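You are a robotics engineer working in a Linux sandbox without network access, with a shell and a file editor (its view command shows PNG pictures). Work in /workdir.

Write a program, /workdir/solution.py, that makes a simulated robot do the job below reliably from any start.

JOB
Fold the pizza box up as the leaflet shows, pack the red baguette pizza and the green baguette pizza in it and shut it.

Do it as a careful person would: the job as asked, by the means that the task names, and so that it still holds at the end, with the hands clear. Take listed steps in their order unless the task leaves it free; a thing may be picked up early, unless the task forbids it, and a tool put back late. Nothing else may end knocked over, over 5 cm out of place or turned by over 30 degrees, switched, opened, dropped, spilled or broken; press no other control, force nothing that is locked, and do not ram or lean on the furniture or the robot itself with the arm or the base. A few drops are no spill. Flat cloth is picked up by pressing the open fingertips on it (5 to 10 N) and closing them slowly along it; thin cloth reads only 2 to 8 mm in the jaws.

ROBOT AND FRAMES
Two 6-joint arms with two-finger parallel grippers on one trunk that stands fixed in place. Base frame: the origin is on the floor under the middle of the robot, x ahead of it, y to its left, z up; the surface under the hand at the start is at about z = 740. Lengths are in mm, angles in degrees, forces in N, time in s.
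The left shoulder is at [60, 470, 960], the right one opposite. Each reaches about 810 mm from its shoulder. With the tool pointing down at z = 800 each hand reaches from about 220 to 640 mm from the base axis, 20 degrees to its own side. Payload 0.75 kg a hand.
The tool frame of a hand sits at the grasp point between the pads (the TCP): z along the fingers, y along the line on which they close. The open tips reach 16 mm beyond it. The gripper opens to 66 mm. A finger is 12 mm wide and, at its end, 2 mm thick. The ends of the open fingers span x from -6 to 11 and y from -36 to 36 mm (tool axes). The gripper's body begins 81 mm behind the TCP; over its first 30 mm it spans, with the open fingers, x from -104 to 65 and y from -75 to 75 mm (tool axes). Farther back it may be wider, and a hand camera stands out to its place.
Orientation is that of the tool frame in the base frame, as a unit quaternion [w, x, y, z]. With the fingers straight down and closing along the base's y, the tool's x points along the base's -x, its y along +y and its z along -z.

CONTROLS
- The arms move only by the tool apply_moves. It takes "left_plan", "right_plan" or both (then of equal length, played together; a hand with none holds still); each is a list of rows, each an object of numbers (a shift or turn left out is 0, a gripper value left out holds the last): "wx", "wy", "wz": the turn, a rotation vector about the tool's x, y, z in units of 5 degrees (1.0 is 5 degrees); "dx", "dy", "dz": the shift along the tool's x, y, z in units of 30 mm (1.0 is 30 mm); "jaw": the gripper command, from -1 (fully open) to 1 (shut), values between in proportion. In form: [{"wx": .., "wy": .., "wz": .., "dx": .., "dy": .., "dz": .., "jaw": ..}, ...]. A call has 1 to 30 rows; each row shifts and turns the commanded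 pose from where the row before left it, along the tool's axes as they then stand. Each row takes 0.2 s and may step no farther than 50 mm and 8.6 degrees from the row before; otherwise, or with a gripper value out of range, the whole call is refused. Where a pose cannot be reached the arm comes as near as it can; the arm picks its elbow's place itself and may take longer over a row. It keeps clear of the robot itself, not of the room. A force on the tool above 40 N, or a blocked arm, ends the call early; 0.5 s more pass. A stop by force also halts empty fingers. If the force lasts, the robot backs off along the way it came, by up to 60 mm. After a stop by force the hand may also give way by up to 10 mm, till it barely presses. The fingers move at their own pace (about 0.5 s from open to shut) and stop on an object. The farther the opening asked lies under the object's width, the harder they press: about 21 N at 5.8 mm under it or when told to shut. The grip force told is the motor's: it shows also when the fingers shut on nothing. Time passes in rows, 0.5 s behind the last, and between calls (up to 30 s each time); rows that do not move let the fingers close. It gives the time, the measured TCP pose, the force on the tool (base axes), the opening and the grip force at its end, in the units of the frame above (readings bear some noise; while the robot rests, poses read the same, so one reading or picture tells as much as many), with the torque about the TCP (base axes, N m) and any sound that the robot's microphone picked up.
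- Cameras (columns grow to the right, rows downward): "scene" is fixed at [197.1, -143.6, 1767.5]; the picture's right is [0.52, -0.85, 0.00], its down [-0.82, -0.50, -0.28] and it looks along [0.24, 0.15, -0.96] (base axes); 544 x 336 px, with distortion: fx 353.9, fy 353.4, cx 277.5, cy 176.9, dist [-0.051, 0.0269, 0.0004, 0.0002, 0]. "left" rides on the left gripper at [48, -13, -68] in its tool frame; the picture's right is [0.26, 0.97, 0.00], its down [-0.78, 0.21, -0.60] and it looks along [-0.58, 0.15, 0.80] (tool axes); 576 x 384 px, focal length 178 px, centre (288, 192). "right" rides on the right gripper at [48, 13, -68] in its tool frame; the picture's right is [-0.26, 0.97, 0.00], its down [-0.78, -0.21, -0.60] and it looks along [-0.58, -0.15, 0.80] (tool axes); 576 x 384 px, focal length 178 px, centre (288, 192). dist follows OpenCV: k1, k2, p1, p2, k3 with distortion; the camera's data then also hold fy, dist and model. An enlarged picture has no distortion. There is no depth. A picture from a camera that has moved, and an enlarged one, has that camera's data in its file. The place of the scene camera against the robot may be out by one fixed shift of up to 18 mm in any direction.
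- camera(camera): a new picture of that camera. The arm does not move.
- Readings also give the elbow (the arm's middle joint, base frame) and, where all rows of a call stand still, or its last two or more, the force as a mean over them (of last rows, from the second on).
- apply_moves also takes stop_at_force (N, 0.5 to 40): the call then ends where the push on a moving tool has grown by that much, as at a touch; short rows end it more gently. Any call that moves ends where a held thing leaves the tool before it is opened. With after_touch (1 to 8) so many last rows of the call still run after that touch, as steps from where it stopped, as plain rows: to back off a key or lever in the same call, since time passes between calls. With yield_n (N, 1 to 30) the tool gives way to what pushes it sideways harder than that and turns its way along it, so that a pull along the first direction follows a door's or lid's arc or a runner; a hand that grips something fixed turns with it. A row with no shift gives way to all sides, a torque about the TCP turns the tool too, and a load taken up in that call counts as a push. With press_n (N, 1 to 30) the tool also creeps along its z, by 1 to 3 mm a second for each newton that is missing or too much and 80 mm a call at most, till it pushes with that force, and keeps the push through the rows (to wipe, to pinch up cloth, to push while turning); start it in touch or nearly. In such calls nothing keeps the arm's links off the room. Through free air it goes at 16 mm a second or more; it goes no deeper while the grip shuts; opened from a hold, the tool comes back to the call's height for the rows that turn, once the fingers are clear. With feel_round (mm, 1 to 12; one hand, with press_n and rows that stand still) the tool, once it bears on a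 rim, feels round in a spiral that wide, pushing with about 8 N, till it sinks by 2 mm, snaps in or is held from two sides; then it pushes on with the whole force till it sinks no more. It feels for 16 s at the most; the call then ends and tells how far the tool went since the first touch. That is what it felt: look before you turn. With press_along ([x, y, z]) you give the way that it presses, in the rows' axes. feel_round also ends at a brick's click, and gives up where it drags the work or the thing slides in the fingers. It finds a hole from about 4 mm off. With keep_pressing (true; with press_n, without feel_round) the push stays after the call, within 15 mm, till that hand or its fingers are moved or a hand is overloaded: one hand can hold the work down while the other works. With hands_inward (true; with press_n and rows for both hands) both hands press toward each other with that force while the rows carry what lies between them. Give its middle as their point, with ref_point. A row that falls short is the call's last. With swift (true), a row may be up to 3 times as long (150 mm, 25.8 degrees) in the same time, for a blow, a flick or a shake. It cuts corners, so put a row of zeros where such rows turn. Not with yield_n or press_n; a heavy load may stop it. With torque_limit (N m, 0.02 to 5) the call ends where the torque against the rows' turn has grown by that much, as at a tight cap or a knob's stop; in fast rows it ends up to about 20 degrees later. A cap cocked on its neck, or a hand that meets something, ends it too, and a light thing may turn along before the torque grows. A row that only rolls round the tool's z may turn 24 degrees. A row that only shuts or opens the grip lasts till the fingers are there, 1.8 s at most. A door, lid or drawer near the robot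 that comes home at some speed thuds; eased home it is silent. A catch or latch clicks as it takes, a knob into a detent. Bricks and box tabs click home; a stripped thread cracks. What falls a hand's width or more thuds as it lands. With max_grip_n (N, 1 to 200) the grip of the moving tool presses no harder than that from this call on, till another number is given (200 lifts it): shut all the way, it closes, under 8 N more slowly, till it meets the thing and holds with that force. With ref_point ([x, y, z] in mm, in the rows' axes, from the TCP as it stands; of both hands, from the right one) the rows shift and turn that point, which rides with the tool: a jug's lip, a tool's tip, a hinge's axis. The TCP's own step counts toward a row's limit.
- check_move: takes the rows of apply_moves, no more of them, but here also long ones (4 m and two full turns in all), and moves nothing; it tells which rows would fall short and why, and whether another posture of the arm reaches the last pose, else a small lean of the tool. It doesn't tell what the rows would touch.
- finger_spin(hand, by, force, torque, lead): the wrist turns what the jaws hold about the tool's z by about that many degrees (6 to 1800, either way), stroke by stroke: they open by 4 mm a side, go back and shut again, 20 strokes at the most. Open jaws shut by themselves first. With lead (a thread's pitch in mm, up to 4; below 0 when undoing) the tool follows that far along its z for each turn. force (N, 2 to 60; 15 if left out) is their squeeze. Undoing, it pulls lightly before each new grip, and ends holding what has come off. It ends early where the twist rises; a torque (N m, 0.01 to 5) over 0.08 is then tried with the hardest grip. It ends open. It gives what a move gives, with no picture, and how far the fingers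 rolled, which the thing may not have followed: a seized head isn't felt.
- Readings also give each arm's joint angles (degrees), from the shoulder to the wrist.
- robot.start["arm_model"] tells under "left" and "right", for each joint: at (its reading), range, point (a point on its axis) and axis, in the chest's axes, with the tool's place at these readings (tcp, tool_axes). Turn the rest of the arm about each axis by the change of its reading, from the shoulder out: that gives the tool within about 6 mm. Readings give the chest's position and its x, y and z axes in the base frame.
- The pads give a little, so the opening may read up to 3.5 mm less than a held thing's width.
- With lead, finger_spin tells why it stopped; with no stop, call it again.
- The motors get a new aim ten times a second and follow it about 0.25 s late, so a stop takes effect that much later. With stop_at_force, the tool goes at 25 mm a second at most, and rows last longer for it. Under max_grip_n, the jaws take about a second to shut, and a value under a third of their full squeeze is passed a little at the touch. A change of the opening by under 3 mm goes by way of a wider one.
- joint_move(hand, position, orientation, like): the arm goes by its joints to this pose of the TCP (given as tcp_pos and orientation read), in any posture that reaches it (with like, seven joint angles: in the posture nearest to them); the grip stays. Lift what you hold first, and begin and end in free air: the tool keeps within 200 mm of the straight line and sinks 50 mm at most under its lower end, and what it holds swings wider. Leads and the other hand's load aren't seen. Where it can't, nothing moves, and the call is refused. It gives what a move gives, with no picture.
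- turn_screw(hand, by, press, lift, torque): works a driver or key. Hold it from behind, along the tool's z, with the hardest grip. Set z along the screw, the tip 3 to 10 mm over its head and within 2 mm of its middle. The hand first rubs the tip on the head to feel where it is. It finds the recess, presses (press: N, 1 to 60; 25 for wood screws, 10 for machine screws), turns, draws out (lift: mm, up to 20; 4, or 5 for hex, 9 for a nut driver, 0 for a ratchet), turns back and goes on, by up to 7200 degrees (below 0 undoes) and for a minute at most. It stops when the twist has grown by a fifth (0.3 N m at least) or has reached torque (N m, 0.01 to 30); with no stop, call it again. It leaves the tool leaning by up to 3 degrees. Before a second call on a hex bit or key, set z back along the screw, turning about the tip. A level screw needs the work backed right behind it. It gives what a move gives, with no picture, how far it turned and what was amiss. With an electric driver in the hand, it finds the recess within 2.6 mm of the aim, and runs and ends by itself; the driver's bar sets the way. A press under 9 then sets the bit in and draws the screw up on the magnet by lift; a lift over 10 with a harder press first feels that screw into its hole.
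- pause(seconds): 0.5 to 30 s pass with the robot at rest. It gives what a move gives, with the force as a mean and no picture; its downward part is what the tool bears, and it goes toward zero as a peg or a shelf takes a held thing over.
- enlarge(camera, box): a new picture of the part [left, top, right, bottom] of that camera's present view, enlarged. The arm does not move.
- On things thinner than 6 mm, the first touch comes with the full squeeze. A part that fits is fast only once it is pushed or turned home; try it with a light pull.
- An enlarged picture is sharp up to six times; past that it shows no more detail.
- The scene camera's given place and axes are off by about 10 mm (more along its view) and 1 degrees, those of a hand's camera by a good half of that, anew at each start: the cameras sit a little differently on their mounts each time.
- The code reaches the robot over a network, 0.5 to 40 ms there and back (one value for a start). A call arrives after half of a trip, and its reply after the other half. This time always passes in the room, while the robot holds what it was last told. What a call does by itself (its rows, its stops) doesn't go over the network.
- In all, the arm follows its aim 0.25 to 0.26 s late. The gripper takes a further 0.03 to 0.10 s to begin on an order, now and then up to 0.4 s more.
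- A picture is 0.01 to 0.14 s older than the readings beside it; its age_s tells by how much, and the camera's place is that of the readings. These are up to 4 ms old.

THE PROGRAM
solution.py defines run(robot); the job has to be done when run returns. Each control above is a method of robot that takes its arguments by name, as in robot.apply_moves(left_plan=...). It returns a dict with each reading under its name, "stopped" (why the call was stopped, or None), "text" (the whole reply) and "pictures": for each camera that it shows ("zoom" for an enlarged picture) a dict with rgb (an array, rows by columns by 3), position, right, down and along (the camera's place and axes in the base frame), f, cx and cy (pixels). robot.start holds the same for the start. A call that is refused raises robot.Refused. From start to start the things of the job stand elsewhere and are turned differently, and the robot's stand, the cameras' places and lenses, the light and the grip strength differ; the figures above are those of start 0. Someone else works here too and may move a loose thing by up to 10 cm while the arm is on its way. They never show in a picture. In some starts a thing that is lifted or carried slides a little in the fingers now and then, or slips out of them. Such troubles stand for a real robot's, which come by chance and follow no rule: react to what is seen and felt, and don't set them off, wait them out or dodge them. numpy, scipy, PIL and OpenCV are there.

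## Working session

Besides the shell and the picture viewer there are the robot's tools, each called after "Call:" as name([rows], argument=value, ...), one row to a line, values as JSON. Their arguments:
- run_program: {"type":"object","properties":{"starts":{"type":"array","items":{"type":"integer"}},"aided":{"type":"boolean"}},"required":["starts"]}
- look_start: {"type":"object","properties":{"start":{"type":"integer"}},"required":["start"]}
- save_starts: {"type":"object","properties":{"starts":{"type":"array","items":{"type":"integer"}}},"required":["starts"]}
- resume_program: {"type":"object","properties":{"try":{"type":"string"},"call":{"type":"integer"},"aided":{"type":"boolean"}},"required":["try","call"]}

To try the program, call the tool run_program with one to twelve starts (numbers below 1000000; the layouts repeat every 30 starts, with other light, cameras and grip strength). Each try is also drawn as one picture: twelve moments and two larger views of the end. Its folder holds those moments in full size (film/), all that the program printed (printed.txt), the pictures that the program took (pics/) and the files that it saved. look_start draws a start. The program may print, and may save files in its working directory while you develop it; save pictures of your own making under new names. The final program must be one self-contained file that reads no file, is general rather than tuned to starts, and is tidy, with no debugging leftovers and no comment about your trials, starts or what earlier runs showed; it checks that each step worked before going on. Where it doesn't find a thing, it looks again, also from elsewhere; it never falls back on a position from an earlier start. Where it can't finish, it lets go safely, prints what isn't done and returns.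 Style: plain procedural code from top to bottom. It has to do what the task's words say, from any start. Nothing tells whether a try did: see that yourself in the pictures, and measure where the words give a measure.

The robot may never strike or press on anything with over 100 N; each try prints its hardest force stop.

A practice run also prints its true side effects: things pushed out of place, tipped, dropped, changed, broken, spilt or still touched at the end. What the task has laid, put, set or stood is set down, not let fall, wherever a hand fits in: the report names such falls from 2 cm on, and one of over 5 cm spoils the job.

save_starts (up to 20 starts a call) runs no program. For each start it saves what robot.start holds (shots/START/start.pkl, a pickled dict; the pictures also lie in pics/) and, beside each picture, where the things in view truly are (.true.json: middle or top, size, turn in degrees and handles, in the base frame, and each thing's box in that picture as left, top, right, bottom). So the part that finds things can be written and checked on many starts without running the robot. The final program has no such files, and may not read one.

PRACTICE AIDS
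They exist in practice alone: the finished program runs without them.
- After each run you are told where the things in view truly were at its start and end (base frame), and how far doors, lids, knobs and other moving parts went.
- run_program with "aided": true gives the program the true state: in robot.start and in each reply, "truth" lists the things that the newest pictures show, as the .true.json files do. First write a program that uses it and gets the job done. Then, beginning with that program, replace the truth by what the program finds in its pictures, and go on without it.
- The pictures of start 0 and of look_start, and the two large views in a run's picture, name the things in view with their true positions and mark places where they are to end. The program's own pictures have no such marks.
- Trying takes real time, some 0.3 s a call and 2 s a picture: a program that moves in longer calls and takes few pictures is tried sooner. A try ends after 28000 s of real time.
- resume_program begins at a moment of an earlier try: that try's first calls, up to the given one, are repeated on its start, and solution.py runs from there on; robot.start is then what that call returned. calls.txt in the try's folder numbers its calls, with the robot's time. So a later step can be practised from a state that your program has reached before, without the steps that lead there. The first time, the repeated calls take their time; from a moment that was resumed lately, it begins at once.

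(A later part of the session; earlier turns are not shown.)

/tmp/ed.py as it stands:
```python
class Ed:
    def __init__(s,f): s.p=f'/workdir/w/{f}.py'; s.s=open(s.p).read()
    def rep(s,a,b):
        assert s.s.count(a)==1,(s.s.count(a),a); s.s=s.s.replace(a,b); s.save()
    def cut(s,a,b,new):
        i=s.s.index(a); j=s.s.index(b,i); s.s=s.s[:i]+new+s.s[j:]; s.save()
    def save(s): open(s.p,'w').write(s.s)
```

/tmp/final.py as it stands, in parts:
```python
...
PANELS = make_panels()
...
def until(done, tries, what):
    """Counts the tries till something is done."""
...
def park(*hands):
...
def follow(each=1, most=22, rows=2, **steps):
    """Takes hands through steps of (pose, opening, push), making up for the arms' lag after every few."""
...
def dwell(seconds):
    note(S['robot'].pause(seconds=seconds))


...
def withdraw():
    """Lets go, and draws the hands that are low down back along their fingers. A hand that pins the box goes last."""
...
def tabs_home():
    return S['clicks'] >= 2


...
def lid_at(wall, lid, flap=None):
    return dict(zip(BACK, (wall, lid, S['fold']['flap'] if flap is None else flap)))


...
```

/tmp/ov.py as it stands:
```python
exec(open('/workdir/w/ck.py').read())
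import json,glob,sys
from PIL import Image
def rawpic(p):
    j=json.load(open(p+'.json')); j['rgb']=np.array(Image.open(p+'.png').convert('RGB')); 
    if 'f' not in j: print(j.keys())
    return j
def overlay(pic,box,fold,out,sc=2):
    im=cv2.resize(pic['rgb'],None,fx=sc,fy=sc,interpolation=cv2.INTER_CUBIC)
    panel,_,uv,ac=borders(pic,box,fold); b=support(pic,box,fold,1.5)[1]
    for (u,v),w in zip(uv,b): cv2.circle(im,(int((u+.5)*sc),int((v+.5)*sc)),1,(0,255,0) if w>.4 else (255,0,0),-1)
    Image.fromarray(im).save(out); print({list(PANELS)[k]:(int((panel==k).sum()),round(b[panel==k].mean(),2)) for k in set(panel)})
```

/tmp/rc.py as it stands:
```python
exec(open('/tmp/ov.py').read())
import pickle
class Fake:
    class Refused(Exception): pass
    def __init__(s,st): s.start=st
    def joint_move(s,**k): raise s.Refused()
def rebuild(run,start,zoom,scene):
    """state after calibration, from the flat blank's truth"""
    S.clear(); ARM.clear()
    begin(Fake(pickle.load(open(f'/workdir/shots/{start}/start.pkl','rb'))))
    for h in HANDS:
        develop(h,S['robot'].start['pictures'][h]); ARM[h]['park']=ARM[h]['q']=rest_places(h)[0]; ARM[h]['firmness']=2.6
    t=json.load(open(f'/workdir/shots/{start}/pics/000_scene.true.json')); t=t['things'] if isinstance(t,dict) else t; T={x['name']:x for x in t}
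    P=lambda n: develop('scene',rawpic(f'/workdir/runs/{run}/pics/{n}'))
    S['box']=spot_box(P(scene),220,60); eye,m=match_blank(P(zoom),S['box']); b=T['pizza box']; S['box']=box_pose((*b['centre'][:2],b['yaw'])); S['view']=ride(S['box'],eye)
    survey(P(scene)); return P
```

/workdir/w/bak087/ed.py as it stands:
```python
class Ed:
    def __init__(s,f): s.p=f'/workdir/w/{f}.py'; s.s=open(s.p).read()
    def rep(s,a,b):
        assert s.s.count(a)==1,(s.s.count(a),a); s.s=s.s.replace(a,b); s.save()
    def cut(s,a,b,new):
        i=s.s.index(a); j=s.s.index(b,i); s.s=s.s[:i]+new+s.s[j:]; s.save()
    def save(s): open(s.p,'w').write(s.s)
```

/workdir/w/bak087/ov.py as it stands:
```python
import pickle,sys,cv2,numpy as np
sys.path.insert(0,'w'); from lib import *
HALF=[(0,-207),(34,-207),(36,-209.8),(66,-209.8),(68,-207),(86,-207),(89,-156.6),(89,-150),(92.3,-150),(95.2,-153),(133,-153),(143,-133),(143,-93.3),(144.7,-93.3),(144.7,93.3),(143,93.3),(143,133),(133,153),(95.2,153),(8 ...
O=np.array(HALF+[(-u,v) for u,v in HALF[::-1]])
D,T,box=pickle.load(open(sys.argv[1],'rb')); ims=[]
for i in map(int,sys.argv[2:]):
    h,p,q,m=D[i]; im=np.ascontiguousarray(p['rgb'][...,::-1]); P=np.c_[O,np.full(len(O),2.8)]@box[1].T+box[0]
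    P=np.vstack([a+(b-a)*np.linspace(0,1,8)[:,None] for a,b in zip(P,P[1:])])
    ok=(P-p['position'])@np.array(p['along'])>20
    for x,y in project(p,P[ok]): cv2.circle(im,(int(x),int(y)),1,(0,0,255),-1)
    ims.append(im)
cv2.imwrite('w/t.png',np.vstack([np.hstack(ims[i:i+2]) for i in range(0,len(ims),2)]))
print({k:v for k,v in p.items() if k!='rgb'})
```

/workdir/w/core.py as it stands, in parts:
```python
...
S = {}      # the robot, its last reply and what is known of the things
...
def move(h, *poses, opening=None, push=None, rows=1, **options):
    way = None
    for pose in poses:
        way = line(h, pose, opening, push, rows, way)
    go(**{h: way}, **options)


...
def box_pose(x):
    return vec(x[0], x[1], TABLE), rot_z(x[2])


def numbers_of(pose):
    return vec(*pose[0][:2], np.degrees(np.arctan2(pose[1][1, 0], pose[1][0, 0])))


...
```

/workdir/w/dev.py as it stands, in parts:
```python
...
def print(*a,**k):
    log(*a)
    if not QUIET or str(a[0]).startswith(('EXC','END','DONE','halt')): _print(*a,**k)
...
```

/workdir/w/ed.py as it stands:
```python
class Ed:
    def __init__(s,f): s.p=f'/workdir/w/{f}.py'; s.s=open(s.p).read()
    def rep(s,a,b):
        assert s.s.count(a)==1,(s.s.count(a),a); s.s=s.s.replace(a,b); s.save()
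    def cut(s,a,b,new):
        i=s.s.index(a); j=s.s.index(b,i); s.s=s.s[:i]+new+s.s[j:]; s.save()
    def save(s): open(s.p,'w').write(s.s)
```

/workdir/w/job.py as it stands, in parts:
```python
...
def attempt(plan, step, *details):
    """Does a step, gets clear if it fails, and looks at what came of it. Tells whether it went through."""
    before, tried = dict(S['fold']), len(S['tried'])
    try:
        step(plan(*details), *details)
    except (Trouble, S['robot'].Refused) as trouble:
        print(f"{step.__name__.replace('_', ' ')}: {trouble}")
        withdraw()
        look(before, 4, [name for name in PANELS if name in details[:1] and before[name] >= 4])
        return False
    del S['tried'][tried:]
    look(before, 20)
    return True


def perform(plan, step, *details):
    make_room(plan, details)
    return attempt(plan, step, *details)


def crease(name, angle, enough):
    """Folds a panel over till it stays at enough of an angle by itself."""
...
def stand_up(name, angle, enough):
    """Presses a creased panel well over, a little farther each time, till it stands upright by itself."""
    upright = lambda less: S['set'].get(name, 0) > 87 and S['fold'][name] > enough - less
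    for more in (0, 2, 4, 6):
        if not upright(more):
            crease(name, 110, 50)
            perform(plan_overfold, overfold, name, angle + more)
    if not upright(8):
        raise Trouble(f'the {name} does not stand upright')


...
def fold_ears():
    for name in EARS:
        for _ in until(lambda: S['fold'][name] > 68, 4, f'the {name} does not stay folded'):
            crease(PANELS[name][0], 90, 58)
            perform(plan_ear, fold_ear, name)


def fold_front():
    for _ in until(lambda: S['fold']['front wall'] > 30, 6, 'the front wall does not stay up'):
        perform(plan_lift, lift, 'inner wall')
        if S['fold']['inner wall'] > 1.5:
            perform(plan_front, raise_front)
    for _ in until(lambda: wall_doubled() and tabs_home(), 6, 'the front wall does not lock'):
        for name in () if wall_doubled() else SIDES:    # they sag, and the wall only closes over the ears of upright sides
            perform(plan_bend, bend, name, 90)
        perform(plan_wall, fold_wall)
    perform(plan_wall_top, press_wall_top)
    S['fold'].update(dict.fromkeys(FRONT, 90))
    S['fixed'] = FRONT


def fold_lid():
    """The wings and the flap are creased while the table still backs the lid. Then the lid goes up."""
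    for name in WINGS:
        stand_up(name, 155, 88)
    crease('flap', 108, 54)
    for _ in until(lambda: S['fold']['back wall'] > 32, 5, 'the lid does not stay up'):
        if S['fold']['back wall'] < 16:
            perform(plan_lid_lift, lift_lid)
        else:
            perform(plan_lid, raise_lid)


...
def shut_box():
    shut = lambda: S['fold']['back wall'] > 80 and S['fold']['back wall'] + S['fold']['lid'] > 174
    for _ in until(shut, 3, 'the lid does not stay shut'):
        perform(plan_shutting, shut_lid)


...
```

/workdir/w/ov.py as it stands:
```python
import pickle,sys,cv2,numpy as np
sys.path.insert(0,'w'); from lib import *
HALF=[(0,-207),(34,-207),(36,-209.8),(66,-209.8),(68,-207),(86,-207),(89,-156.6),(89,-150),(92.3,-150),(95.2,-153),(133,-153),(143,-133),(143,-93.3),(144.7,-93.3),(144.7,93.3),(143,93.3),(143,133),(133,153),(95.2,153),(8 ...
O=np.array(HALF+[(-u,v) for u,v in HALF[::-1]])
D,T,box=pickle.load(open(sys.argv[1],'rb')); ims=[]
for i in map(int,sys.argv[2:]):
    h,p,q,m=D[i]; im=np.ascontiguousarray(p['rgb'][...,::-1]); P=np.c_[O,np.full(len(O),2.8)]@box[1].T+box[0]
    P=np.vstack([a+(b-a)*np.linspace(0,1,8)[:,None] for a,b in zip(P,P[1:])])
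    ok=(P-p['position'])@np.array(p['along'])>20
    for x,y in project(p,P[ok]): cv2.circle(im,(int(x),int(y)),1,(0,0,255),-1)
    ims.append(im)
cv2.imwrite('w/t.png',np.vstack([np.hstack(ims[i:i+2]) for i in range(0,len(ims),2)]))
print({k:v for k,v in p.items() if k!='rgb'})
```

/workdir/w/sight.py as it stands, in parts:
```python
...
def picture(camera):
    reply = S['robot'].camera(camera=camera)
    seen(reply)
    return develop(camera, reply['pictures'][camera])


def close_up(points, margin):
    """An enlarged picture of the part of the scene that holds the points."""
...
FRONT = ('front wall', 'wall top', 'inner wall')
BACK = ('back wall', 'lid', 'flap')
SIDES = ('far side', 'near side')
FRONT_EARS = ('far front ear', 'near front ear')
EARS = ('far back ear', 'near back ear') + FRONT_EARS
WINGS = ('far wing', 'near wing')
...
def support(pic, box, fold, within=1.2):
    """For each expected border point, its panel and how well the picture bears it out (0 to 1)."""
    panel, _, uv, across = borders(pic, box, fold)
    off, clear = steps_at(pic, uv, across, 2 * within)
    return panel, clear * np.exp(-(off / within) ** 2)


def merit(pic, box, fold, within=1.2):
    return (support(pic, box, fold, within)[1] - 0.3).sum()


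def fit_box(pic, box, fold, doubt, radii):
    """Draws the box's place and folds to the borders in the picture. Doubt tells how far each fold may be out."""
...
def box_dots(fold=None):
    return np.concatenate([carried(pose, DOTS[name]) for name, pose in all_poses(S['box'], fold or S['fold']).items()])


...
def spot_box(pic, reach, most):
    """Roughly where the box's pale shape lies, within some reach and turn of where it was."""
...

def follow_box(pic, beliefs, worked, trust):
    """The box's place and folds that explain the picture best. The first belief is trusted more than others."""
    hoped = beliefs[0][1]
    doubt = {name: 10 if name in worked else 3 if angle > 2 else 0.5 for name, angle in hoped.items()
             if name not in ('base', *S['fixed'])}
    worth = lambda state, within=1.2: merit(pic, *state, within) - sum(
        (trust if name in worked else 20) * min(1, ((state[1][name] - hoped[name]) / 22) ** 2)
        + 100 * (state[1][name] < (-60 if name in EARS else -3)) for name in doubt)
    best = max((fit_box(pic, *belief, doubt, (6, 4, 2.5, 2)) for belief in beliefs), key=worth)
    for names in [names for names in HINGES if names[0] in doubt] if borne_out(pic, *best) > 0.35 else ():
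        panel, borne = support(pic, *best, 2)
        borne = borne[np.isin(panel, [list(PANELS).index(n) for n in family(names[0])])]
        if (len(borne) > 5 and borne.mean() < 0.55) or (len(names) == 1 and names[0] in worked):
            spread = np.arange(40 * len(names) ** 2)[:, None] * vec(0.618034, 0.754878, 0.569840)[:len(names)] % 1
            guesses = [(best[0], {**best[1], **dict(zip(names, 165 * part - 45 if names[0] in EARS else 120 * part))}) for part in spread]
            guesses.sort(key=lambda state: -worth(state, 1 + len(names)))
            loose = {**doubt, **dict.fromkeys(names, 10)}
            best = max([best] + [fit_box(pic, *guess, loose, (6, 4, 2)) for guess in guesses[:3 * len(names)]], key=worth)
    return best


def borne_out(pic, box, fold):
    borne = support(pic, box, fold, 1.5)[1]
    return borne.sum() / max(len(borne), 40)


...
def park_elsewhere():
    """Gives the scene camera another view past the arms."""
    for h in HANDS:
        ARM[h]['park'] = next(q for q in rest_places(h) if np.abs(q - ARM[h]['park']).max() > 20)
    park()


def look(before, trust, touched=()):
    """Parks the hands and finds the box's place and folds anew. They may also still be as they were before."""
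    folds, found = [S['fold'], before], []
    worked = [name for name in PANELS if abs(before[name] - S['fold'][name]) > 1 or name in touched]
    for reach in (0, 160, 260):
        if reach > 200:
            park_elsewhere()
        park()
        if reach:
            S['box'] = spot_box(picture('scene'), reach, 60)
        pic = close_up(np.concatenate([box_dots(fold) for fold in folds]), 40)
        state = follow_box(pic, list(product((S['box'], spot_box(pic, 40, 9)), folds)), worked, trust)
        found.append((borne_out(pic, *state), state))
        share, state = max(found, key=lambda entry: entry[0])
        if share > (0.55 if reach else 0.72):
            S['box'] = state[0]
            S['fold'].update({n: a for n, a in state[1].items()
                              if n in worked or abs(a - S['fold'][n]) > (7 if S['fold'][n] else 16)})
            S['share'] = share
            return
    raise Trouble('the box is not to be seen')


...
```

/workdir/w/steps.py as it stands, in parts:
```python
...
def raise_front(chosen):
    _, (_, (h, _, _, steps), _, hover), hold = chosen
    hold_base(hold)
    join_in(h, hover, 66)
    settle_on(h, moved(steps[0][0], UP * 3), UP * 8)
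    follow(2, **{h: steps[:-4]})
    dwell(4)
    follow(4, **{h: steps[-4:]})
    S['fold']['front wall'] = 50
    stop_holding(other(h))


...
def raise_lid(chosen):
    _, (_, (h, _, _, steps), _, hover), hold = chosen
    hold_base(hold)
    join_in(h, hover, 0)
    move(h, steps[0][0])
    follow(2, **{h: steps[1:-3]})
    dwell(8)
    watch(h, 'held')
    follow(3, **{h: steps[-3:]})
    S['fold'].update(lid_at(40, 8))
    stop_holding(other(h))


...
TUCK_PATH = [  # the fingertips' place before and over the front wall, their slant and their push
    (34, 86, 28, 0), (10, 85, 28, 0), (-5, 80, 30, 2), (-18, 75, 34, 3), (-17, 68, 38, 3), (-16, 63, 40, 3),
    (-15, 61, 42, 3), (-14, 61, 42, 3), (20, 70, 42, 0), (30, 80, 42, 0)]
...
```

```bash
cd /workdir; python3 -c "
from PIL import Image
a=[Image.open(f'runs/092_start66/pics/{n}_zoom.png') for n in (1015,1059)]
im=Image.new('RGB',(2*816,504))
for i,x in enumerate(a): im.paste(x.resize((816,504),Image.LANCZOS),(816*i,0))
im.save('/tmp/v.png')"; for s in 31 33 48 56 57 59; do echo "== $s"; awk '/BEGIN.*lid *$/{buf=""} {buf=buf"\n"$0} END{print buf}' runs/091_start$s/log.txt | grep "^  [lr] " | tail -22 | head -20 | cut -c1-90; done | head -130
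```

```text
== 31
  l  0,18,91 e 0,0,2 f -1,2,1 o 0,24 
  r  5,-110,86 e 0,1,0 f -3,-3,0 o 0,24 
  l  2,17,91 e -2,0,0 f -2,6,7 o 0,24 flap=81
  r  8,-99,76 e -2,5,5 f -2,-5,-2 o 0,23 
  l  3,16,93 e -2,1,-3 f -2,6,8 o 0,24 lid=63 flap=103
  r  8,-84,75 e -3,3,2 f 1,-4,-2 o 0,24 
  l  3,14,88 e -3,2,-4 f -1,4,7 o 0,24 lid=67 flap=112
  r  3,-79,70 e 3,-3,-1 f 1,-1,-2 o 0,24 
  l  3,13,81 e -3,2,-3 f 0,2,9 o 0,24 lid=74 flap=116
  r  1,-79,63 e 4,-4,1 f 1,-1,0 o 0,24 
  l  2,13,71 e -2,1,1 f 1,0,6 o 0,24 nbe=93 fbe=92 B=87 lid=83
  r  4,-83,63 e 1,-2,-1 f 1,-1,0 o 0,24 
  l  2,13,67 e -2,0,0 f 2,0,8 o 0,24 nbe=90 fbe=89 lid=85 flap=111
  r  5,-86,60 e 0,1,2 f 1,-1,1 o 0,24 
  l  -1,15,58 e 1,-2,5 f 1,0,2 o 0,24 lid=92 flap=88
  r  9,-123,71 e -4,4,0 f 3,1,0 o 0,24 
  l  -2,13,54 e 2,-1,2 f 0,1,7 o 0,24 B=90
  r  5,-128,82 e 0,-1,-1 f 2,2,-2 o 0,24 
  l  -2,13,53 e 1,0,2 f 0,2,6 o 0,24 
  r  5,-128,82 e 0,-1,-1 f 3,1,-2 o 0,24 
== 33
  l  0,18,91 e 0,0,1 f 1,0,2 o 0,26 
  r  -6,-108,87 e 0,-1,0 f -4,-3,1 o 0,24 
  l  0,18,92 e 0,-1,-1 f -1,5,7 o 0,26 flap=81
  r  -5,-97,78 e -1,2,4 f -3,-6,-2 o 0,23 
  l  1,18,92 e -1,-1,-3 f -2,5,11 o 0,26 flap=100
  r  -3,-83,73 e -2,1,3 f 1,-3,-4 o 0,24 
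  l  1,15,86 e -1,0,-2 f -3,3,12 o 0,26 lid=68 flap=105
  r  -4,-82,65 e -1,0,4 f 2,-2,-3 o 0,23 
  l  0,16,72 e -1,-1,5 f -1,3,5 o 0,26 B=87 lid=81 flap=108
  r  -8,-81,61 e 3,-2,4 f 2,1,1 o 0,24 
  l  0,16,67 e 0,-2,4 f 1,2,3 o 0,26 fbe=89 lid=85 nw=88 flap=102
  r  -8,-84,58 e 2,0,4 f 3,-1,-1 o 0,24 
  l  0,17,65 e 0,-3,2 f 0,2,4 o 0,26 flap=91
  r  -8,-83,61 e 2,-2,1 f 2,0,-2 o 0,24 
  l  -1,15,61 e 1,-2,1 f 0,1,3 o 0,26 lid=89
  r  0,-121,76 e -5,2,-5 f 2,2,-1 o 0,24 
  l  0,12,54 e 0,1,1 f 0,0,2 o 0,26 lid=93 flap=87
  r  -6,-128,84 e 1,-1,-3 f 3,1,-2 o 0,23 
  l  0,12,54 e 0,1,1 f 0,1,3 o 0,26 
  r  -6,-128,84 e 1,-1,-3 f 3,2,-2 o 0,24 
== 48
  l  0,20,90 e 0,-2,2 f 1,1,2 o 0,25 
  r  -7,-109,86 e 2,0,0 f -2,-3,0 o 0,24 
  l  1,20,91 e -1,-2,0 f -2,3,6 o 0,26 flap=79
  r  -5,-97,77 e -1,3,4 f -2,-6,-2 o 0,23 
  l  1,20,91 e -1,-3,-1 f -3,5,9 o 0,25 flap=98
  r  -4,-83,72 e -1,2,4 f -2,-5,-3 o 0,24 
  l  2,17,87 e -2,-1,-3 f -2,5,10 o 0,26 lid=68 flap=101
  r  -3,-83,64 e -2,1,5 f 2,-2,-4 o 0,24 
  l  1,16,74 e 0,-1,3 f 2,1,4 o 0,26 lid=79 flap=108
  r  -7,-82,63 e 2,-1,2 f 1,0,-1 o 0,23 
  l  -2,16,66 e 2,-2,6 f 1,2,3 o 0,25 fbe=90 B=87 lid=87 flap=91
  r  -7,-82,61 e 2,-2,1 f 2,1,0 o 0,24 
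  l  -2,15,64 e 2,-2,3 f 0,1,2 o 0,25 
  r  -7,-82,63 e 2,-3,-1 f 3,3,-1 o 0,24 
  l  -2,14,59 e 2,-1,4 f -2,1,2 o 0,25 lid=91 flap=89
  r  -3,-118,75 e -2,-1,-4 f 1,3,-1 o 0,23 
  l  -1,12,55 e 1,1,1 f -1,1,2 o 0,25 lid=93 flap=86
  r  -5,-130,83 e 0,1,-2 f 1,3,-1 o 0,24 
  l  -1,12,54 e 1,1,2 f 0,1,3 o 0,26 
  r  -5,-130,83 e 0,1,-2 f 1,1,-2 o 0,24 
== 56
  l  -2,20,88 e 1,-2,5 f -1,2,2 o 0,21 
  r  -6,-108,86 e 1,-1,0 f -3,-2,0 o 0,18 
  l  -1,20,88 e 0,-2,3 f -2,4,4 o 0,22 flap=81
  r  -4,-98,79 e -1,4,3 f -3,-5,-1 o 0,19 
  l  3,16,92 e -3,1,-2 f -2,3,3 o 0,21 lid=64 flap=109
  r  -2,-80,79 e -4,-1,-3 f 1,-3,-1 o 0,19 
  l  2,14,87 e -2,1,-3 f -1,3,5 o 0,21 lid=68 flap=111
  r  -6,-80,70 e 1,-2,0 f 2,-1,-1 o 0,19 
  l  2,14,81 e -2,0,-3 f -1,3,8 o 0,21 B=89 lid=74 flap=108
  r  -9,-83,62 e 4,0,2 f 1,-1,-2 o 0,19 
  l  2,14,72 e -2,0,0 f 2,2,6 o 0,21 lid=82 flap=112
  r  -8,-83,61 e 3,-1,1 f 0,-1,-1 o 0,18 
  l  2,14,68 e -2,0,-1 f 1,1,8 o 0,21 nbe=89 fbe=89 B=87 lid=85
  r  -6,-85,60 e 1,0,2 f 0,-2,-3 o 0,19 
  l  -1,14,58 e 1,-1,5 f 0,1,2 o 0,21 lid=92 flap=88
  r  -3,-121,71 e -2,2,0 f 2,2,-1 o 0,19 
  l  -1,14,54 e 1,-2,2 f 0,1,3 o 0,21 lid=94 flap=86
  r  -4,-129,82 e -1,0,-1 f 2,2,-1 o 0,18 
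  l  -1,14,54 e 1,-1,2 f -1,2,4 o 0,21 
  r  -4,-129,82 e -1,0,-1 f 2,2,-2 o 0,18 
== 57
  l  0,20,92 e 0,-1,1 f 1,-1,3 o 0,23 
  r  -6,-110,86 e 1,1,1 f -2,-2,0 o 0,24 
  l  0,20,92 e 0,-2,0 f -2,4,7 o 0,23 flap=78
  r  -5,-98,77 e -1,4,5 f -3,-7,-1 o 0,24 
  l  1,20,92 e -1,-3,-2 f -4,6,11 o 0,23 flap=97
  r  -4,-84,71 e -1,3,5 f 0,-5,-4 o 0,24 
  l  1,16,84 e -1,-1,0 f -2,4,9 o 0,23 lid=70 flap=105
  r  -6,-82,64 e 1,-1,5 f 2,1,-5 o 0,24 
  l  1,16,72 e -1,-1,5 f 0,2,5 o 0,23 B=88 lid=81 flap=108
  r  -7,-81,62 e 2,-2,2 f 2,0,1 o 0,23 
  l  0,16,67 e 0,-1,4 f 0,2,3 o 0,23 fbe=91 lid=86 flap=101
  r  -6,-83,58 e 1,-1,4 f 1,-1,-2 o 0,24 
  l  0,14,65 e 0,-1,2 f 0,0,4 o 0,23 nbe=90 fbe=90 flap=91
  r  -5,-82,67 e 0,-2,-5 f 2,2,-2 o 0,24 
  l  -1,13,60 e 1,-1,3 f 1,1,2 o 0,23 lid=90 flap=89
  r  -3,-119,75 e -3,0,-4 f 3,2,-1 o 0,24 
  l  -1,13,54 e 1,0,1 f 0,-1,2 o 0,23 lid=94 flap=86
  r  -6,-128,83 e 0,-1,-2 f 1,3,-1 o 0,24 
  l  -2,13,54 e 1,0,2 f 0,0,2 o 0,23 
  r  -6,-129,83 e 1,-1,-2 f 1,3,-2 o 0,24 
== 59
  l  0,19,90 e 0,0,2 f 1,0,2 o 0,23 
  r  -6,-109,87 e 1,0,0 f -3,-2,0 o 0,21 
  l  0,20,90 e 0,-2,1 f -1,3,8 o 0,23 flap=77
  r  -5,-98,77 e 0,4,4 f -3,-6,-2 o 0,22 
  l  1,19,91 e -1,-2,-2 f -2,6,9 o 0,23 flap=97
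  r  -5,-84,73 e -1,2,3 f -2,-5,-3 o 0,22 
  l  1,16,85 e -1,0,-1 f -2,6,9 o 0,23 lid=69 flap=107
  r  -7,-80,69 e 2,-3,0 f 1,-1,-3 o 0,23 
  l  1,15,76 e -1,0,2 f 0,3,5 o 0,23 B=88 lid=78 flap=112
  r  -7,-79,68 e 2,-4,-4 f 1,-3,-1 o 0,22 
  l  1,14,70 e -1,0,2 f 1,2,5 o 0,23 lid=83 flap=106
  r  -5,-83,63 e -1,-1,-1 f 0,-2,0 o 0,21 
  l  -1,16,65 e 1,-2,2 f -1,1,5 o 0,23 fbe=89 lid=87 flap=91
  r  -5,-83,63 e 0,-2,-1 f 0,0,1 o 0,22 
  l  -1,14,60 e 1,-1,3 f 0,0,1 o 0,23 lid=90 flap=89
  r  -3,-121,68 e -2,2,3 f 3,2,-1 o 0,22 
  l  -1,13,53 e 1,0,2 f -1,1,3 o 0,24 lid=94 flap=86
  r  -6,-130,79 e 1,1,2 f 2,2,-1 o 0,22 
  l  -1,12,54 e 1,1,1 f 1,0,0 o 0,23 
  r  -6,-130,79 e 1,1,2 f 3,2,-2 o 0,22 
```

View /tmp/v.png

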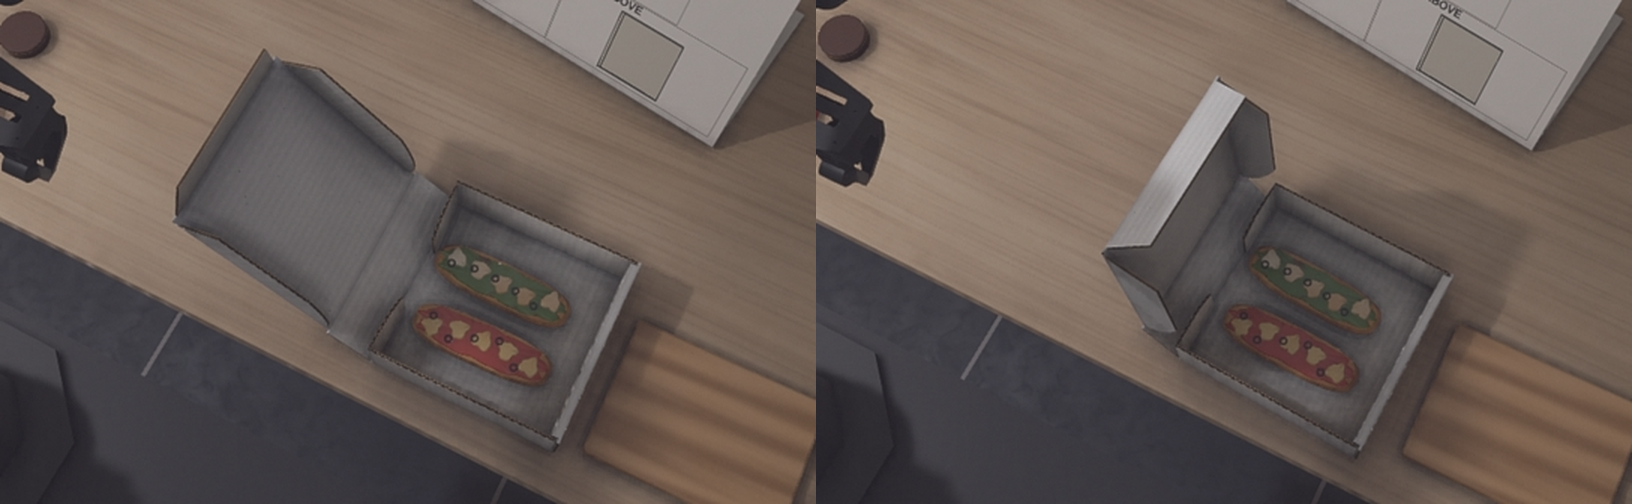

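```bash
cd /workdir; ls runs/092_start66/pics | grep png | sort -n | sed -n '20,30p' | tr '\n' ' '; cat > /tmp/r72.py <<'E'
exec(open('/tmp/rc.py').read())
P=rebuild('092_start72',72,'060_zoom','061_scene')
S['box']=box_pose((370,99,5)); S['fold'].update(dict.fromkeys(SIDES+EARS,90.)); S['fold'].update(zip(FRONT,(90.,80.,100.)))
for n in ('544_zoom','656_zoom'):
    pic=P(n)
    for F in ((90,80,100),(13,83,102),(13,46,60),(52,46,60)):
        b,f=fit_box(pic,S['box'],{**S['fold'],**dict(zip(FRONT,map(float,F)))},{**dict.fromkeys(SIDES+EARS,3),**dict.fromkeys(FRONT,10)},(6,4,2.5,2))
        p,s=support(pic,b,f)
        print(n,[round(f[k]) for k in FRONT],'merit %.1f'%merit(pic,b,f),'%.2f'%borne_out(pic,b,f),{SHORT[list(PANELS)[k]]:(int((p==k).sum()),round(s[p==k].mean(),2)) for k in set(p) if list(PANELS)[k] in FRONT+FRONT_EARS})
        if F[0]!=52 and F[1]>50 and n=='656_zoom': overlay(pic,b,f,f'/tmp/o{F[0]}.png',4)
im=Image.new('RGB',(1400,520))
for i,k in enumerate((90,13)): im.paste(Image.open(f'/tmp/o{k}.png').crop((850,80,1550,600)),(700*i,0))
im.save('/tmp/v.png')
E
python3 /tmp/r72.py | grep -v "^{"; grep -A14 "BEGIN 324" runs/091_start56/log.txt | cut -c1-120
```

```text
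047_right.png 050_right.png 052_right.png 055_right.png 057_right.png 060_scene.png 061_zoom.png 062_scene.png 065_zoom.png 083_zoom.png 085_zoom.png 544_zoom [91, 80, 100] merit -28.0 0.18 {'T': (26, np.float64(0.87)), 'nfe': (4, np.float64(0.0)), 'ffe': (2, np.float64(0.0))}
544_zoom [13, 83, 102] merit -14.7 0.25 {'T': (26, np.float64(0.87)), 'I': (27, np.float64(0.83)), 'nfe': (6, np.float64(0.0)), 'ffe': (4, np.float64(0.0))}
544_zoom [13, 44, 58] merit -51.0 0.10 {'T': (3, np.float64(0.0)), 'I': (30, np.float64(0.08)), 'nfe': (5, np.float64(0.0)), 'ffe': (4, np.float64(0.0))}
544_zoom [52, 46, 60] merit -49.7 0.12 {'F': (5, np.float64(0.0)), 'T': (1, np.float64(0.0)), 'I': (49, np.float64(0.22)), 'nfe': (4, np.float64(0.0)), 'ffe': (3, np.float64(0.0))}
656_zoom [91, 80, 100] merit 147.8 0.96 {'F': (2, np.float64(0.88)), 'T': (26, np.float64(0.99)), 'nfe': (2, np.float64(0.94)), 'ffe': (2, np.float64(0.63))}
656_zoom [14, 82, 102] merit 161.8 0.94 {'T': (26, np.float64(0.96)), 'I': (27, np.float64(0.92)), 'nfe': (3, np.float64(0.63)), 'ffe': (4, np.float64(0.31))}
656_zoom [14, 47, 61] merit 120.4 0.82 {'T': (3, np.float64(0.17)), 'I': (30, np.float64(0.07)), 'nfe': (3, np.float64(0.62)), 'ffe': (4, np.float64(0.31))}
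656_zoom [51, 47, 61] merit 127.0 0.80 {'F': (8, np.float64(0.21)), 'T': (1, np.float64(0.0)), 'I': (49, np.float64(0.24)), 'nfe': (2, np.float64(0.93)), 'ffe': (3, np.float64(0.39))}
BEGIN 324 front
  l holds -2,60,2 e 2,0,1 f -1,0,22 o 0,22 
  r  -15,-188,20 e -3,11,1 f -10,-13,18 o 66,0 
the right hand is caught
check (np.float64(0.9088090440982456), np.float64(0.9296931458290404), array([ 0.2,  0.3, -0. ]))
TRUE [415, 95, 741] -1.0 ns=80? fs=84? nfe=89? ffe=78? nbe=93? fbe=96? I=10?
c324 front r11 415,97,-1 q95 
BEGIN 352 lift I
  r landed (0, 1) 24 2.8 -0.8 -39,-153,2 e 0,-2,1 f 1,-1,14 o 66,0 
  r light -39,-153,2 e -1,-2,0 f -1,-2,14 o 51,8 I=12
  r press -39,-153,2 e -1,-2,0 f 1,-3,17 o 51,8 T=-0
  r grip -39,-154,3 e -1,-1,0 f -1,-4,17 o 48,16 I=14
  r 12 -39,-153,3 e -1,-2,0 f 0,-5,14 o 48,16 T=3 I=24
  r 24 -40,-153,3 e 0,-2,-1 f 1,-3,19 o 48,16 I=35
check (np.float64(0.9093445592890991), np.float64(0.9238603579147865), array([ 0. ,  0.4, -0.1]))
```

View /tmp/v.png

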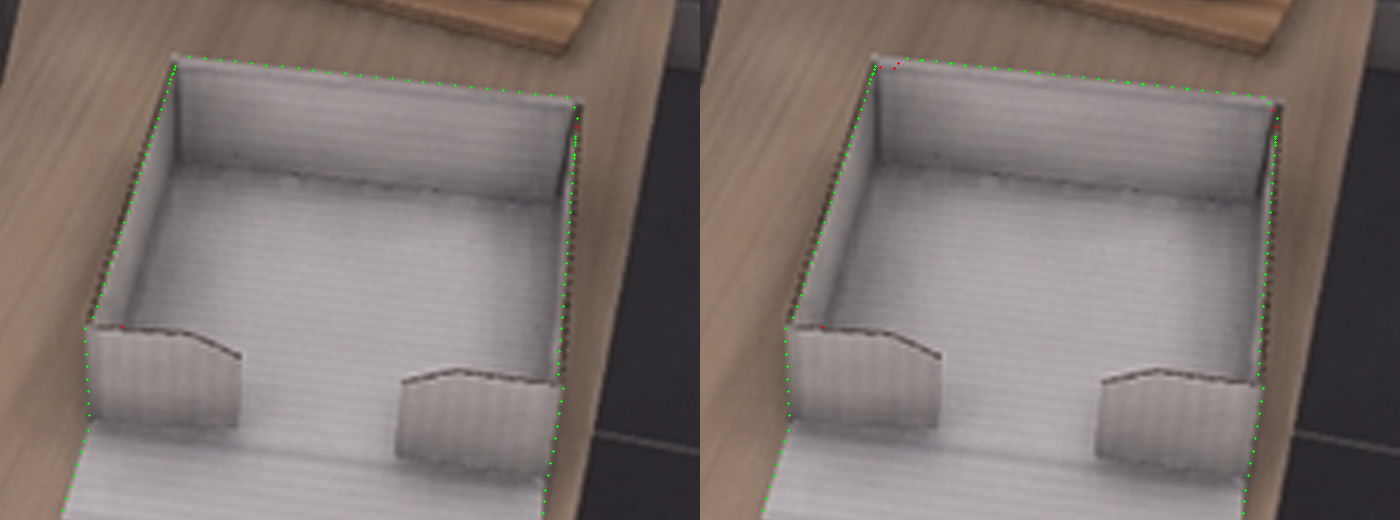

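```bash
cd /workdir; python3 - <<'E'
exec(open('/workdir/w/ed.py').read())
e=Ed('sight')
e.cut("def follow_box(","    best = max((fit_box(pic, *belief","""def unlikeliness(fold, least):
    \"\"\"Creases seldom open again by much, they don't bend the wrong way, and a double wall only stays so when upright.\"\"\"
    opened = sum(25 * (fold[name] < least[name] - 25 and name not in EARS) + 100 * (fold[name] < (-60 if name in EARS else -3))
                 for name in least)
    return opened + 100 * (fold['wall top'] + fold['inner wall'] > 150 and fold['front wall'] < 75)


def follow_box(pic, beliefs, worked, trust):
    \"\"\"The box's place and folds that explain the picture best. The first belief is trusted more than others.\"\"\"
    hoped = beliefs[0][1]
    doubt = {name: 10 if name in worked else 3 if angle > 2 else 0.5 for name, angle in hoped.items()
             if name not in ('base', *S['fixed'])}
    least = {name: min(fold[name] for _, fold in beliefs) for name in doubt}
    worth = lambda state, within=1.2: merit(pic, *state, within) - unlikeliness(state[1], least) - sum(
        (trust if name in worked else 20) * min(1, ((state[1][name] - hoped[name]) / 22) ** 2) for name in doubt)
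""")
E
cat > /tmp/r72.py <<'E'
exec(open('/tmp/rc.py').read())
show=lambda pic,b,f: print(numbers_of(b),{SHORT[k]:round(v) for k,v in f.items() if k!='base'},'%.2f'%borne_out(pic,b,f))
P=rebuild('092_start72',72,'060_zoom','061_scene')
S['box']=box_pose((370,99,5)); S['fold'].update(dict.fromkeys(SIDES+EARS,90.)); S['fold'].update(zip(FRONT,(90.,80.,100.)))
pic=P('656_zoom'); before={**S['fold'],**dict(zip(FRONT,(50.,5.,12.)))}
show(pic,*follow_box(pic,[(S['box'],S['fold']),(S['box'],before)],list(FRONT+SIDES),4))
P=rebuild('092_start66',66,'061_zoom','062_scene')
S['box']=box_pose((380,108,-3)); S['fold'].update(dict.fromkeys(SIDES+EARS+FRONT+WINGS,90.)); S['fold'].update(lid_at(39.,8.,58.)); S['fixed']=FRONT
pic=P('1015_zoom'); b,f=follow_box(pic,[(S['box'],S['fold'])],list(BACK+WINGS),4); show(pic,b,f); S['box'],S['fold']=b,f
for n in ('1059_zoom','1061_zoom'):
  pic=P(n)
  for worked,fold in (((),f),(BACK,f),(BACK,{**f,**lid_at(48.,36.)}),(BACK,{**f,**lid_at(46.,20.)})):
    t=time.time(); bx=spot_box(pic,40,9); show(pic,*follow_box(pic,list(product((S['box'],bx),(fold,f))),worked,4)); print('   ',worked,numbers_of(bx),'%.1fs'%(time.time()-t))
print(numbers_of(spot_box(P('1060_scene'),160,60)))
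E
python3 /tmp/r72.py
```

```text
[369.8  98.    5.4] {'F': 90, 'T': 62, 'I': 100, 'B': 0, 'lid': 0, 'flap': 1, 'ns': 90, 'nw': 0, 'nfe': 90, 'nbe': 90, 'fs': 89, 'fw': 0, 'ffe': 90, 'fbe': 90} 0.97
[384.7 100.9   0.4] {'F': 90, 'T': 90, 'I': 90, 'B': 37, 'lid': 7, 'flap': 57, 'ns': 90, 'nw': 89, 'nfe': 90, 'nbe': 92, 'fs': 90, 'fw': 92, 'ffe': 90, 'fbe': 92} 0.67
[380.8 108.1  -3. ] {'F': 90, 'T': 90, 'I': 90, 'B': 39, 'lid': 7, 'flap': 57, 'ns': 90, 'nw': 90, 'nfe': 90, 'nbe': 90, 'fs': 91, 'fw': 92, 'ffe': 90, 'fbe': 89} 0.29
    () [380.7 108.9  -2.6] 0.7s
[380.5 108.1  -2.9] {'F': 90, 'T': 90, 'I': 90, 'B': 42, 'lid': 6, 'flap': 57, 'ns': 90, 'nw': 90, 'nfe': 90, 'nbe': 90, 'fs': 90, 'fw': 92, 'ffe': 90, 'fbe': 90} 0.31
    ('back wall', 'lid', 'flap') [380.7 108.9  -2.6] 0.6s
[379.9 108.1  -2.7] {'F': 90, 'T': 90, 'I': 90, 'B': 46, 'lid': 41, 'flap': 57, 'ns': 90, 'nw': 89, 'nfe': 90, 'nbe': 90, 'fs': 90, 'fw': 92, 'ffe': 90, 'fbe': 90} 0.56
    ('back wall', 'lid', 'flap') [380.7 108.9  -2.6] 4.2s
[379.8 108.1  -2.7] {'F': 90, 'T': 90, 'I': 90, 'B': 49, 'lid': 38, 'flap': 58, 'ns': 90, 'nw': 88, 'nfe': 90, 'nbe': 89, 'fs': 90, 'fw': 94, 'ffe': 90, 'fbe': 89} 0.56
    ('back wall', 'lid', 'flap') [380.7 108.9  -2.6] 4.7s
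[380.4 108.1  -2.9] {'F': 90, 'T': 90, 'I': 90, 'B': 38, 'lid': 7, 'flap': 57, 'ns': 90, 'nw': 90, 'nfe': 90, 'nbe': 90, 'fs': 90, 'fw': 92, 'ffe': 90, 'fbe': 90} 0.30
    () [380.7 108.9  -2.6] 0.7s
[379.8 108.1  -2.8] {'F': 90, 'T': 90, 'I': 90, 'B': 42, 'lid': 8, 'flap': 57, 'ns': 90, 'nw': 90, 'nfe': 90, 'nbe': 90, 'fs': 89, 'fw': 92, 'ffe': 90, 'fbe': 90} 0.32
    ('back wall', 'lid', 'flap') [380.7 108.9  -2.6] 0.6s
[379.9 108.1  -2.7] {'F': 90, 'T': 90, 'I': 90, 'B': 47, 'lid': 41, 'flap': 57, 'ns': 90, 'nw': 89, 'nfe': 90, 'nbe': 90, 'fs': 90, 'fw': 93, 'ffe': 90, 'fbe': 90} 0.57
    ('back wall', 'lid', 'flap') [380.7 108.9  -2.6] 4.3s
[379.6 108.   -2.7] {'F': 90, 'T': 90, 'I': 90, 'B': 49, 'lid': 38, 'flap': 58, 'ns': 90, 'nw': 88, 'nfe': 90, 'nbe': 89, 'fs': 89, 'fw': 95, 'ffe': 90, 'fbe': 89} 0.56
    ('back wall', 'lid', 'flap') [380.7 108.9  -2.6] 4.9s
[380.7 104.9  -5.6]
```

```bash
cd /workdir; cat > /tmp/r66.py <<'E'
exec(open('/tmp/rc.py').read())
P=rebuild('092_start66',66,'061_zoom','062_scene')
S['box']=box_pose((380,108,-3)); S['fold'].update(dict.fromkeys(SIDES+EARS+FRONT+WINGS,90.)); S['fold'].update(lid_at(48.,38.,58.)); S['fixed']=FRONT
pic=P('1061_zoom'); b,f=follow_box(pic,[(S['box'],S['fold'])],list(BACK+WINGS),4); overlay(pic,b,f,'/tmp/o1.png',2)
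im=Image.new('RGB',(1400,666)); im.paste(Image.open('/tmp/o1.png').crop((200,0,900,666)),(0,0))
w=cv2.resize(np.uint8(np.clip((pic['white']+0.5)*170,0,255)),None,fx=2,fy=2); im.paste(Image.fromarray(w).crop((200,0,900,666)),(700,0)); im.save('/tmp/v.png')
E
python3 /tmp/r66.py
```

```text
{'front wall': (27, np.float64(0.98)), 'wall top': (1, np.float64(0.9)), 'back wall': (13, np.float64(0.15)), 'lid': (29, np.float64(0.9)), 'flap': (59, np.float64(0.57)), 'near side': (52, np.float64(0.44)), 'near wing': (47, np.float64(0.44)), 'near back ear': (18, np.float64(0.31)), 'far side': (27, np.float64(0.96)), 'far wing': (25, np.float64(0.61)), 'far back ear': (26, np.float64(0.3))}
```

View /tmp/v.png

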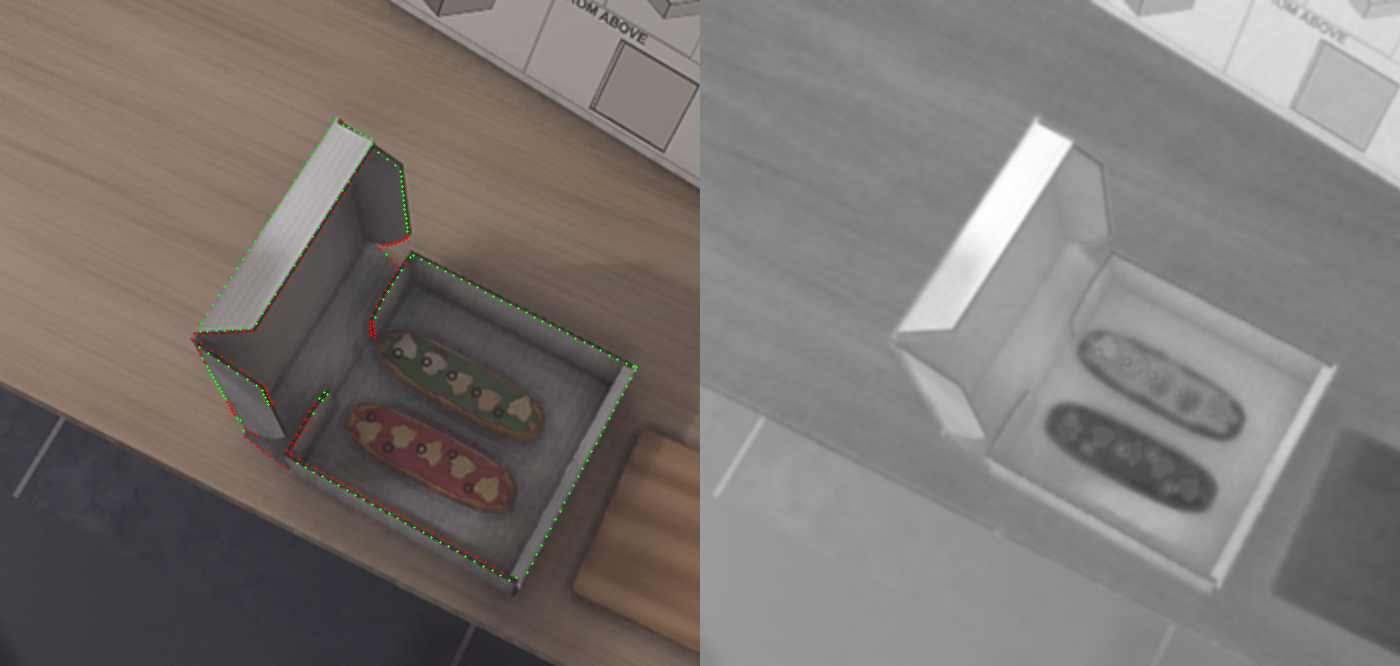

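```bash
cd /workdir; python3 - <<'E'
exec(open('/workdir/w/ed.py').read())
e=Ed('sight')
e.rep("if borne_out(pic, *best) > 0.35 else ()","if borne_out(pic, *best) > 0.22 else ()")
e.cut("    folds, found = [S['fold'], before], []","            S['box'] = state[0]","""    boxes, folds, found = [S['box']], [S['fold'], before], []
    worked = [name for name in PANELS if abs(before[name] - S['fold'][name]) > 1 or name in touched]
    for reach, enough in ((0, 0.72), (160, 0.55), (260, 0.55), (260, 0.4)):
        if reach > 200:
            park_elsewhere()
        if enough < 0.5:
            worked = list(PANELS)
        park()
        if reach:
            S['box'] = spot_box(picture('scene'), reach, 60)
            boxes[1:] = [S['box']]
        pic = close_up(np.concatenate([box_dots(fold) for fold in folds]), 40)
        state = follow_box(pic, list(product(boxes + [spot_box(pic, 40, 9)], folds)), worked, trust)
        found.append((borne_out(pic, *state), state))
        share, state = max(found, key=lambda entry: entry[0])
        if share > enough:
""")
e=Ed('steps')
e.rep("""    move(h, steps[0][0])
    follow(2, **{h: steps[1:-13]})
""","""    move(h, steps[0][0])
    S['fold'].update(lid_at(S['fold']['back wall'] + 5, max(S['fold']['lid'] + 2, 25)))    # as it would spring back from here on
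    follow(2, **{h: steps[1:-13]})
""")
e.rep("""(34, 86, 28, 0), (10, 85, 28, 0), (-5, 80, 30, 2), (-18, 75, 34, 3), (-17, 68, 38, 3), (-16, 63, 40, 3),""",
"""(34, 86, 28, 0), (10, 85, 28, 0), (-8, 82, 29, 3), (-25, 81, 30, 4), (-22, 75, 35, 3), (-18, 66, 39, 3),""")
e.rep("""    follow(2, **{h: steps[:-4]})
    dwell(4)""","""    follow(2, most=28, **{h: steps[:-4]})
    dwell(4)""")
e=Ed('job')
e.cut("    for more in (0, 2, 4, 6):","    if not upright(8):","""    more = 0
    for _ in range(9):
        if more < 8 and not upright(more):
            crease(name, 110, 50)
            more += 2 * perform(plan_overfold, overfold, name, angle + more)
""")
e.rep("> 68, 4,","> 68, 6,")
e.rep("> 30, 6,","> 30, 8,")
e.rep("tabs_home(), 6,","tabs_home(), 8,")
e.rep("> 32, 5,","> 32, 8,")
e.rep("until(shut, 3,","until(shut, 5,")
e.rep("""        withdraw()
        look(before, 4""","""        S['tried'] += S['tried'][tried:][-1:] * 3 * ('fell short' in str(trouble))
        withdraw()
        look(before, 4""")
E
python3 - <<'E'
import re
L=[l.split() for l in open('/workdir/runs/092_start69/calls.txt')]
s=''.join(l[3][0] for l in L)
for m in re.finditer('ec|cec|ee',s): print(m.start(),L[m.start()][1],s[m.start()-3:m.start()+8],end=' | ')
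E
ls runs/092_start69/pics | grep png | sort -n | sed -n '20,140p' | tr '\n' ' '
```

```text
3 5.5 jjacecaacac | 48 104.8 acacecaeaaa | 121 248.7 aaaecaeaaaa | 143 287.2 aaaecaeaaaa | 162 324.3 aaaecaeaaaa | 190 386.4 aaaecaeaaaa | 213 425.0 aaaecaeaaaa | 236 462.7 aaaecaeaaaa | 259 512.7 aaaecaeaaaa | 282 563.7 aaaecaeaaaa | 305 610.1 aaaecaeaaaa | 328 661.0 aaaecaaeaaa | 349 708.9 aaaecaeaaaa | 384 777.0 aaaecaeaaaa | 416 839.0 aaaecajjaea | 579 1167.9 aaaecaeaaaa | 591 1190.9 aaaeecaeaaa | 604 1213.5 aaaeecaeaaa | 798 1575.1 aaaecececae | 800 1578.5 aecececaeaa | 802 1580.5 cececaeaaaa | 833 1657.0 aaaecececaa | 835 1660.6 aecececaaca | 837 1662.4 cececaacaca | 853 1688.0 aaaecececaa | 855 1691.3 aecececaaca | 857 1693.2 cececaacaca | 877 1728.0 aaaececeaae | 879 1731.5 aececeaaeaa | 051_right.png 053_right.png 056_right.png 058_right.png 060_right.png 063_scene.png 064_zoom.png 065_scene.png 068_zoom.png 088_zoom.png 091_zoom.png 109_zoom.png 112_zoom.png 130_zoom.png 133_zoom.png 149_zoom.png 150_scene.png 152_zoom.png 173_zoom.png 174_scene.png 176_zoom.png 194_zoom.png 195_scene.png 197_zoom.png 207_zoom.png 209_zoom.png 224_zoom.png 226_scene.png 228_zoom.png 249_zoom.png 250_scene.png 252_zoom.png 273_zoom.png 274_scene.png 276_zoom.png 297_zoom.png 298_scene.png 300_zoom.png 321_zoom.png 322_scene.png 324_zoom.png 345_zoom.png 346_scene.png 348_zoom.png 369_zoom.png 370_scene.png 373_zoom.png 391_zoom.png 392_scene.png 394_zoom.png 403_zoom.png 405_zoom.png 427_zoom.png 428_scene.png 430_zoom.png 439_zoom.png 441_zoom.png 450_zoom.png 452_zoom.png 460_zoom.png 461_scene.png 466_zoom.png 517_zoom.png 519_zoom.png 531_zoom.png 533_zoom.png 549_zoom.png 551_zoom.png 569_zoom.png 571_zoom.png 587_zoom.png 590_zoom.png 604_zoom.png 606_zoom.png 629_zoom.png 630_scene.png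 632_zoom.png 641_zoom.png 642_zoom.png 643_scene.png 645_zoom.png 654_zoom.png 655_zoom.png 656_scene.png 658_zoom.png 667_zoom.png 669_zoom.png 687_zoom.png 689_zoom.png 706_zoom.png 708_zoom.png 722_zoom.png 725_zoom.png 747_zoom.png 749_zoom.png 770_zoom.png 772_zoom.png 789_zoom.png 791_zoom.png 808_zoom.png 810_zoom.png 832_zoom.png 834_zoom.png 852_zoom.png 853_scene.png 854_zoom.png 855_scene.png 856_zoom.png 857_scene.png 859_zoom.png 868_zoom.png 871_right.png 873_right.png 880_zoom.png 887_zoom.png 888_scene.png 889_zoom.png 890_scene.png 891_zoom.png 892_scene.png 895_right.png 
```

Call:
save_starts(starts=[69])

```text
shots/69: start.pkl, pics/000_scene.true.json, pics/000_right.true.json, pics/000_left.true.json
```

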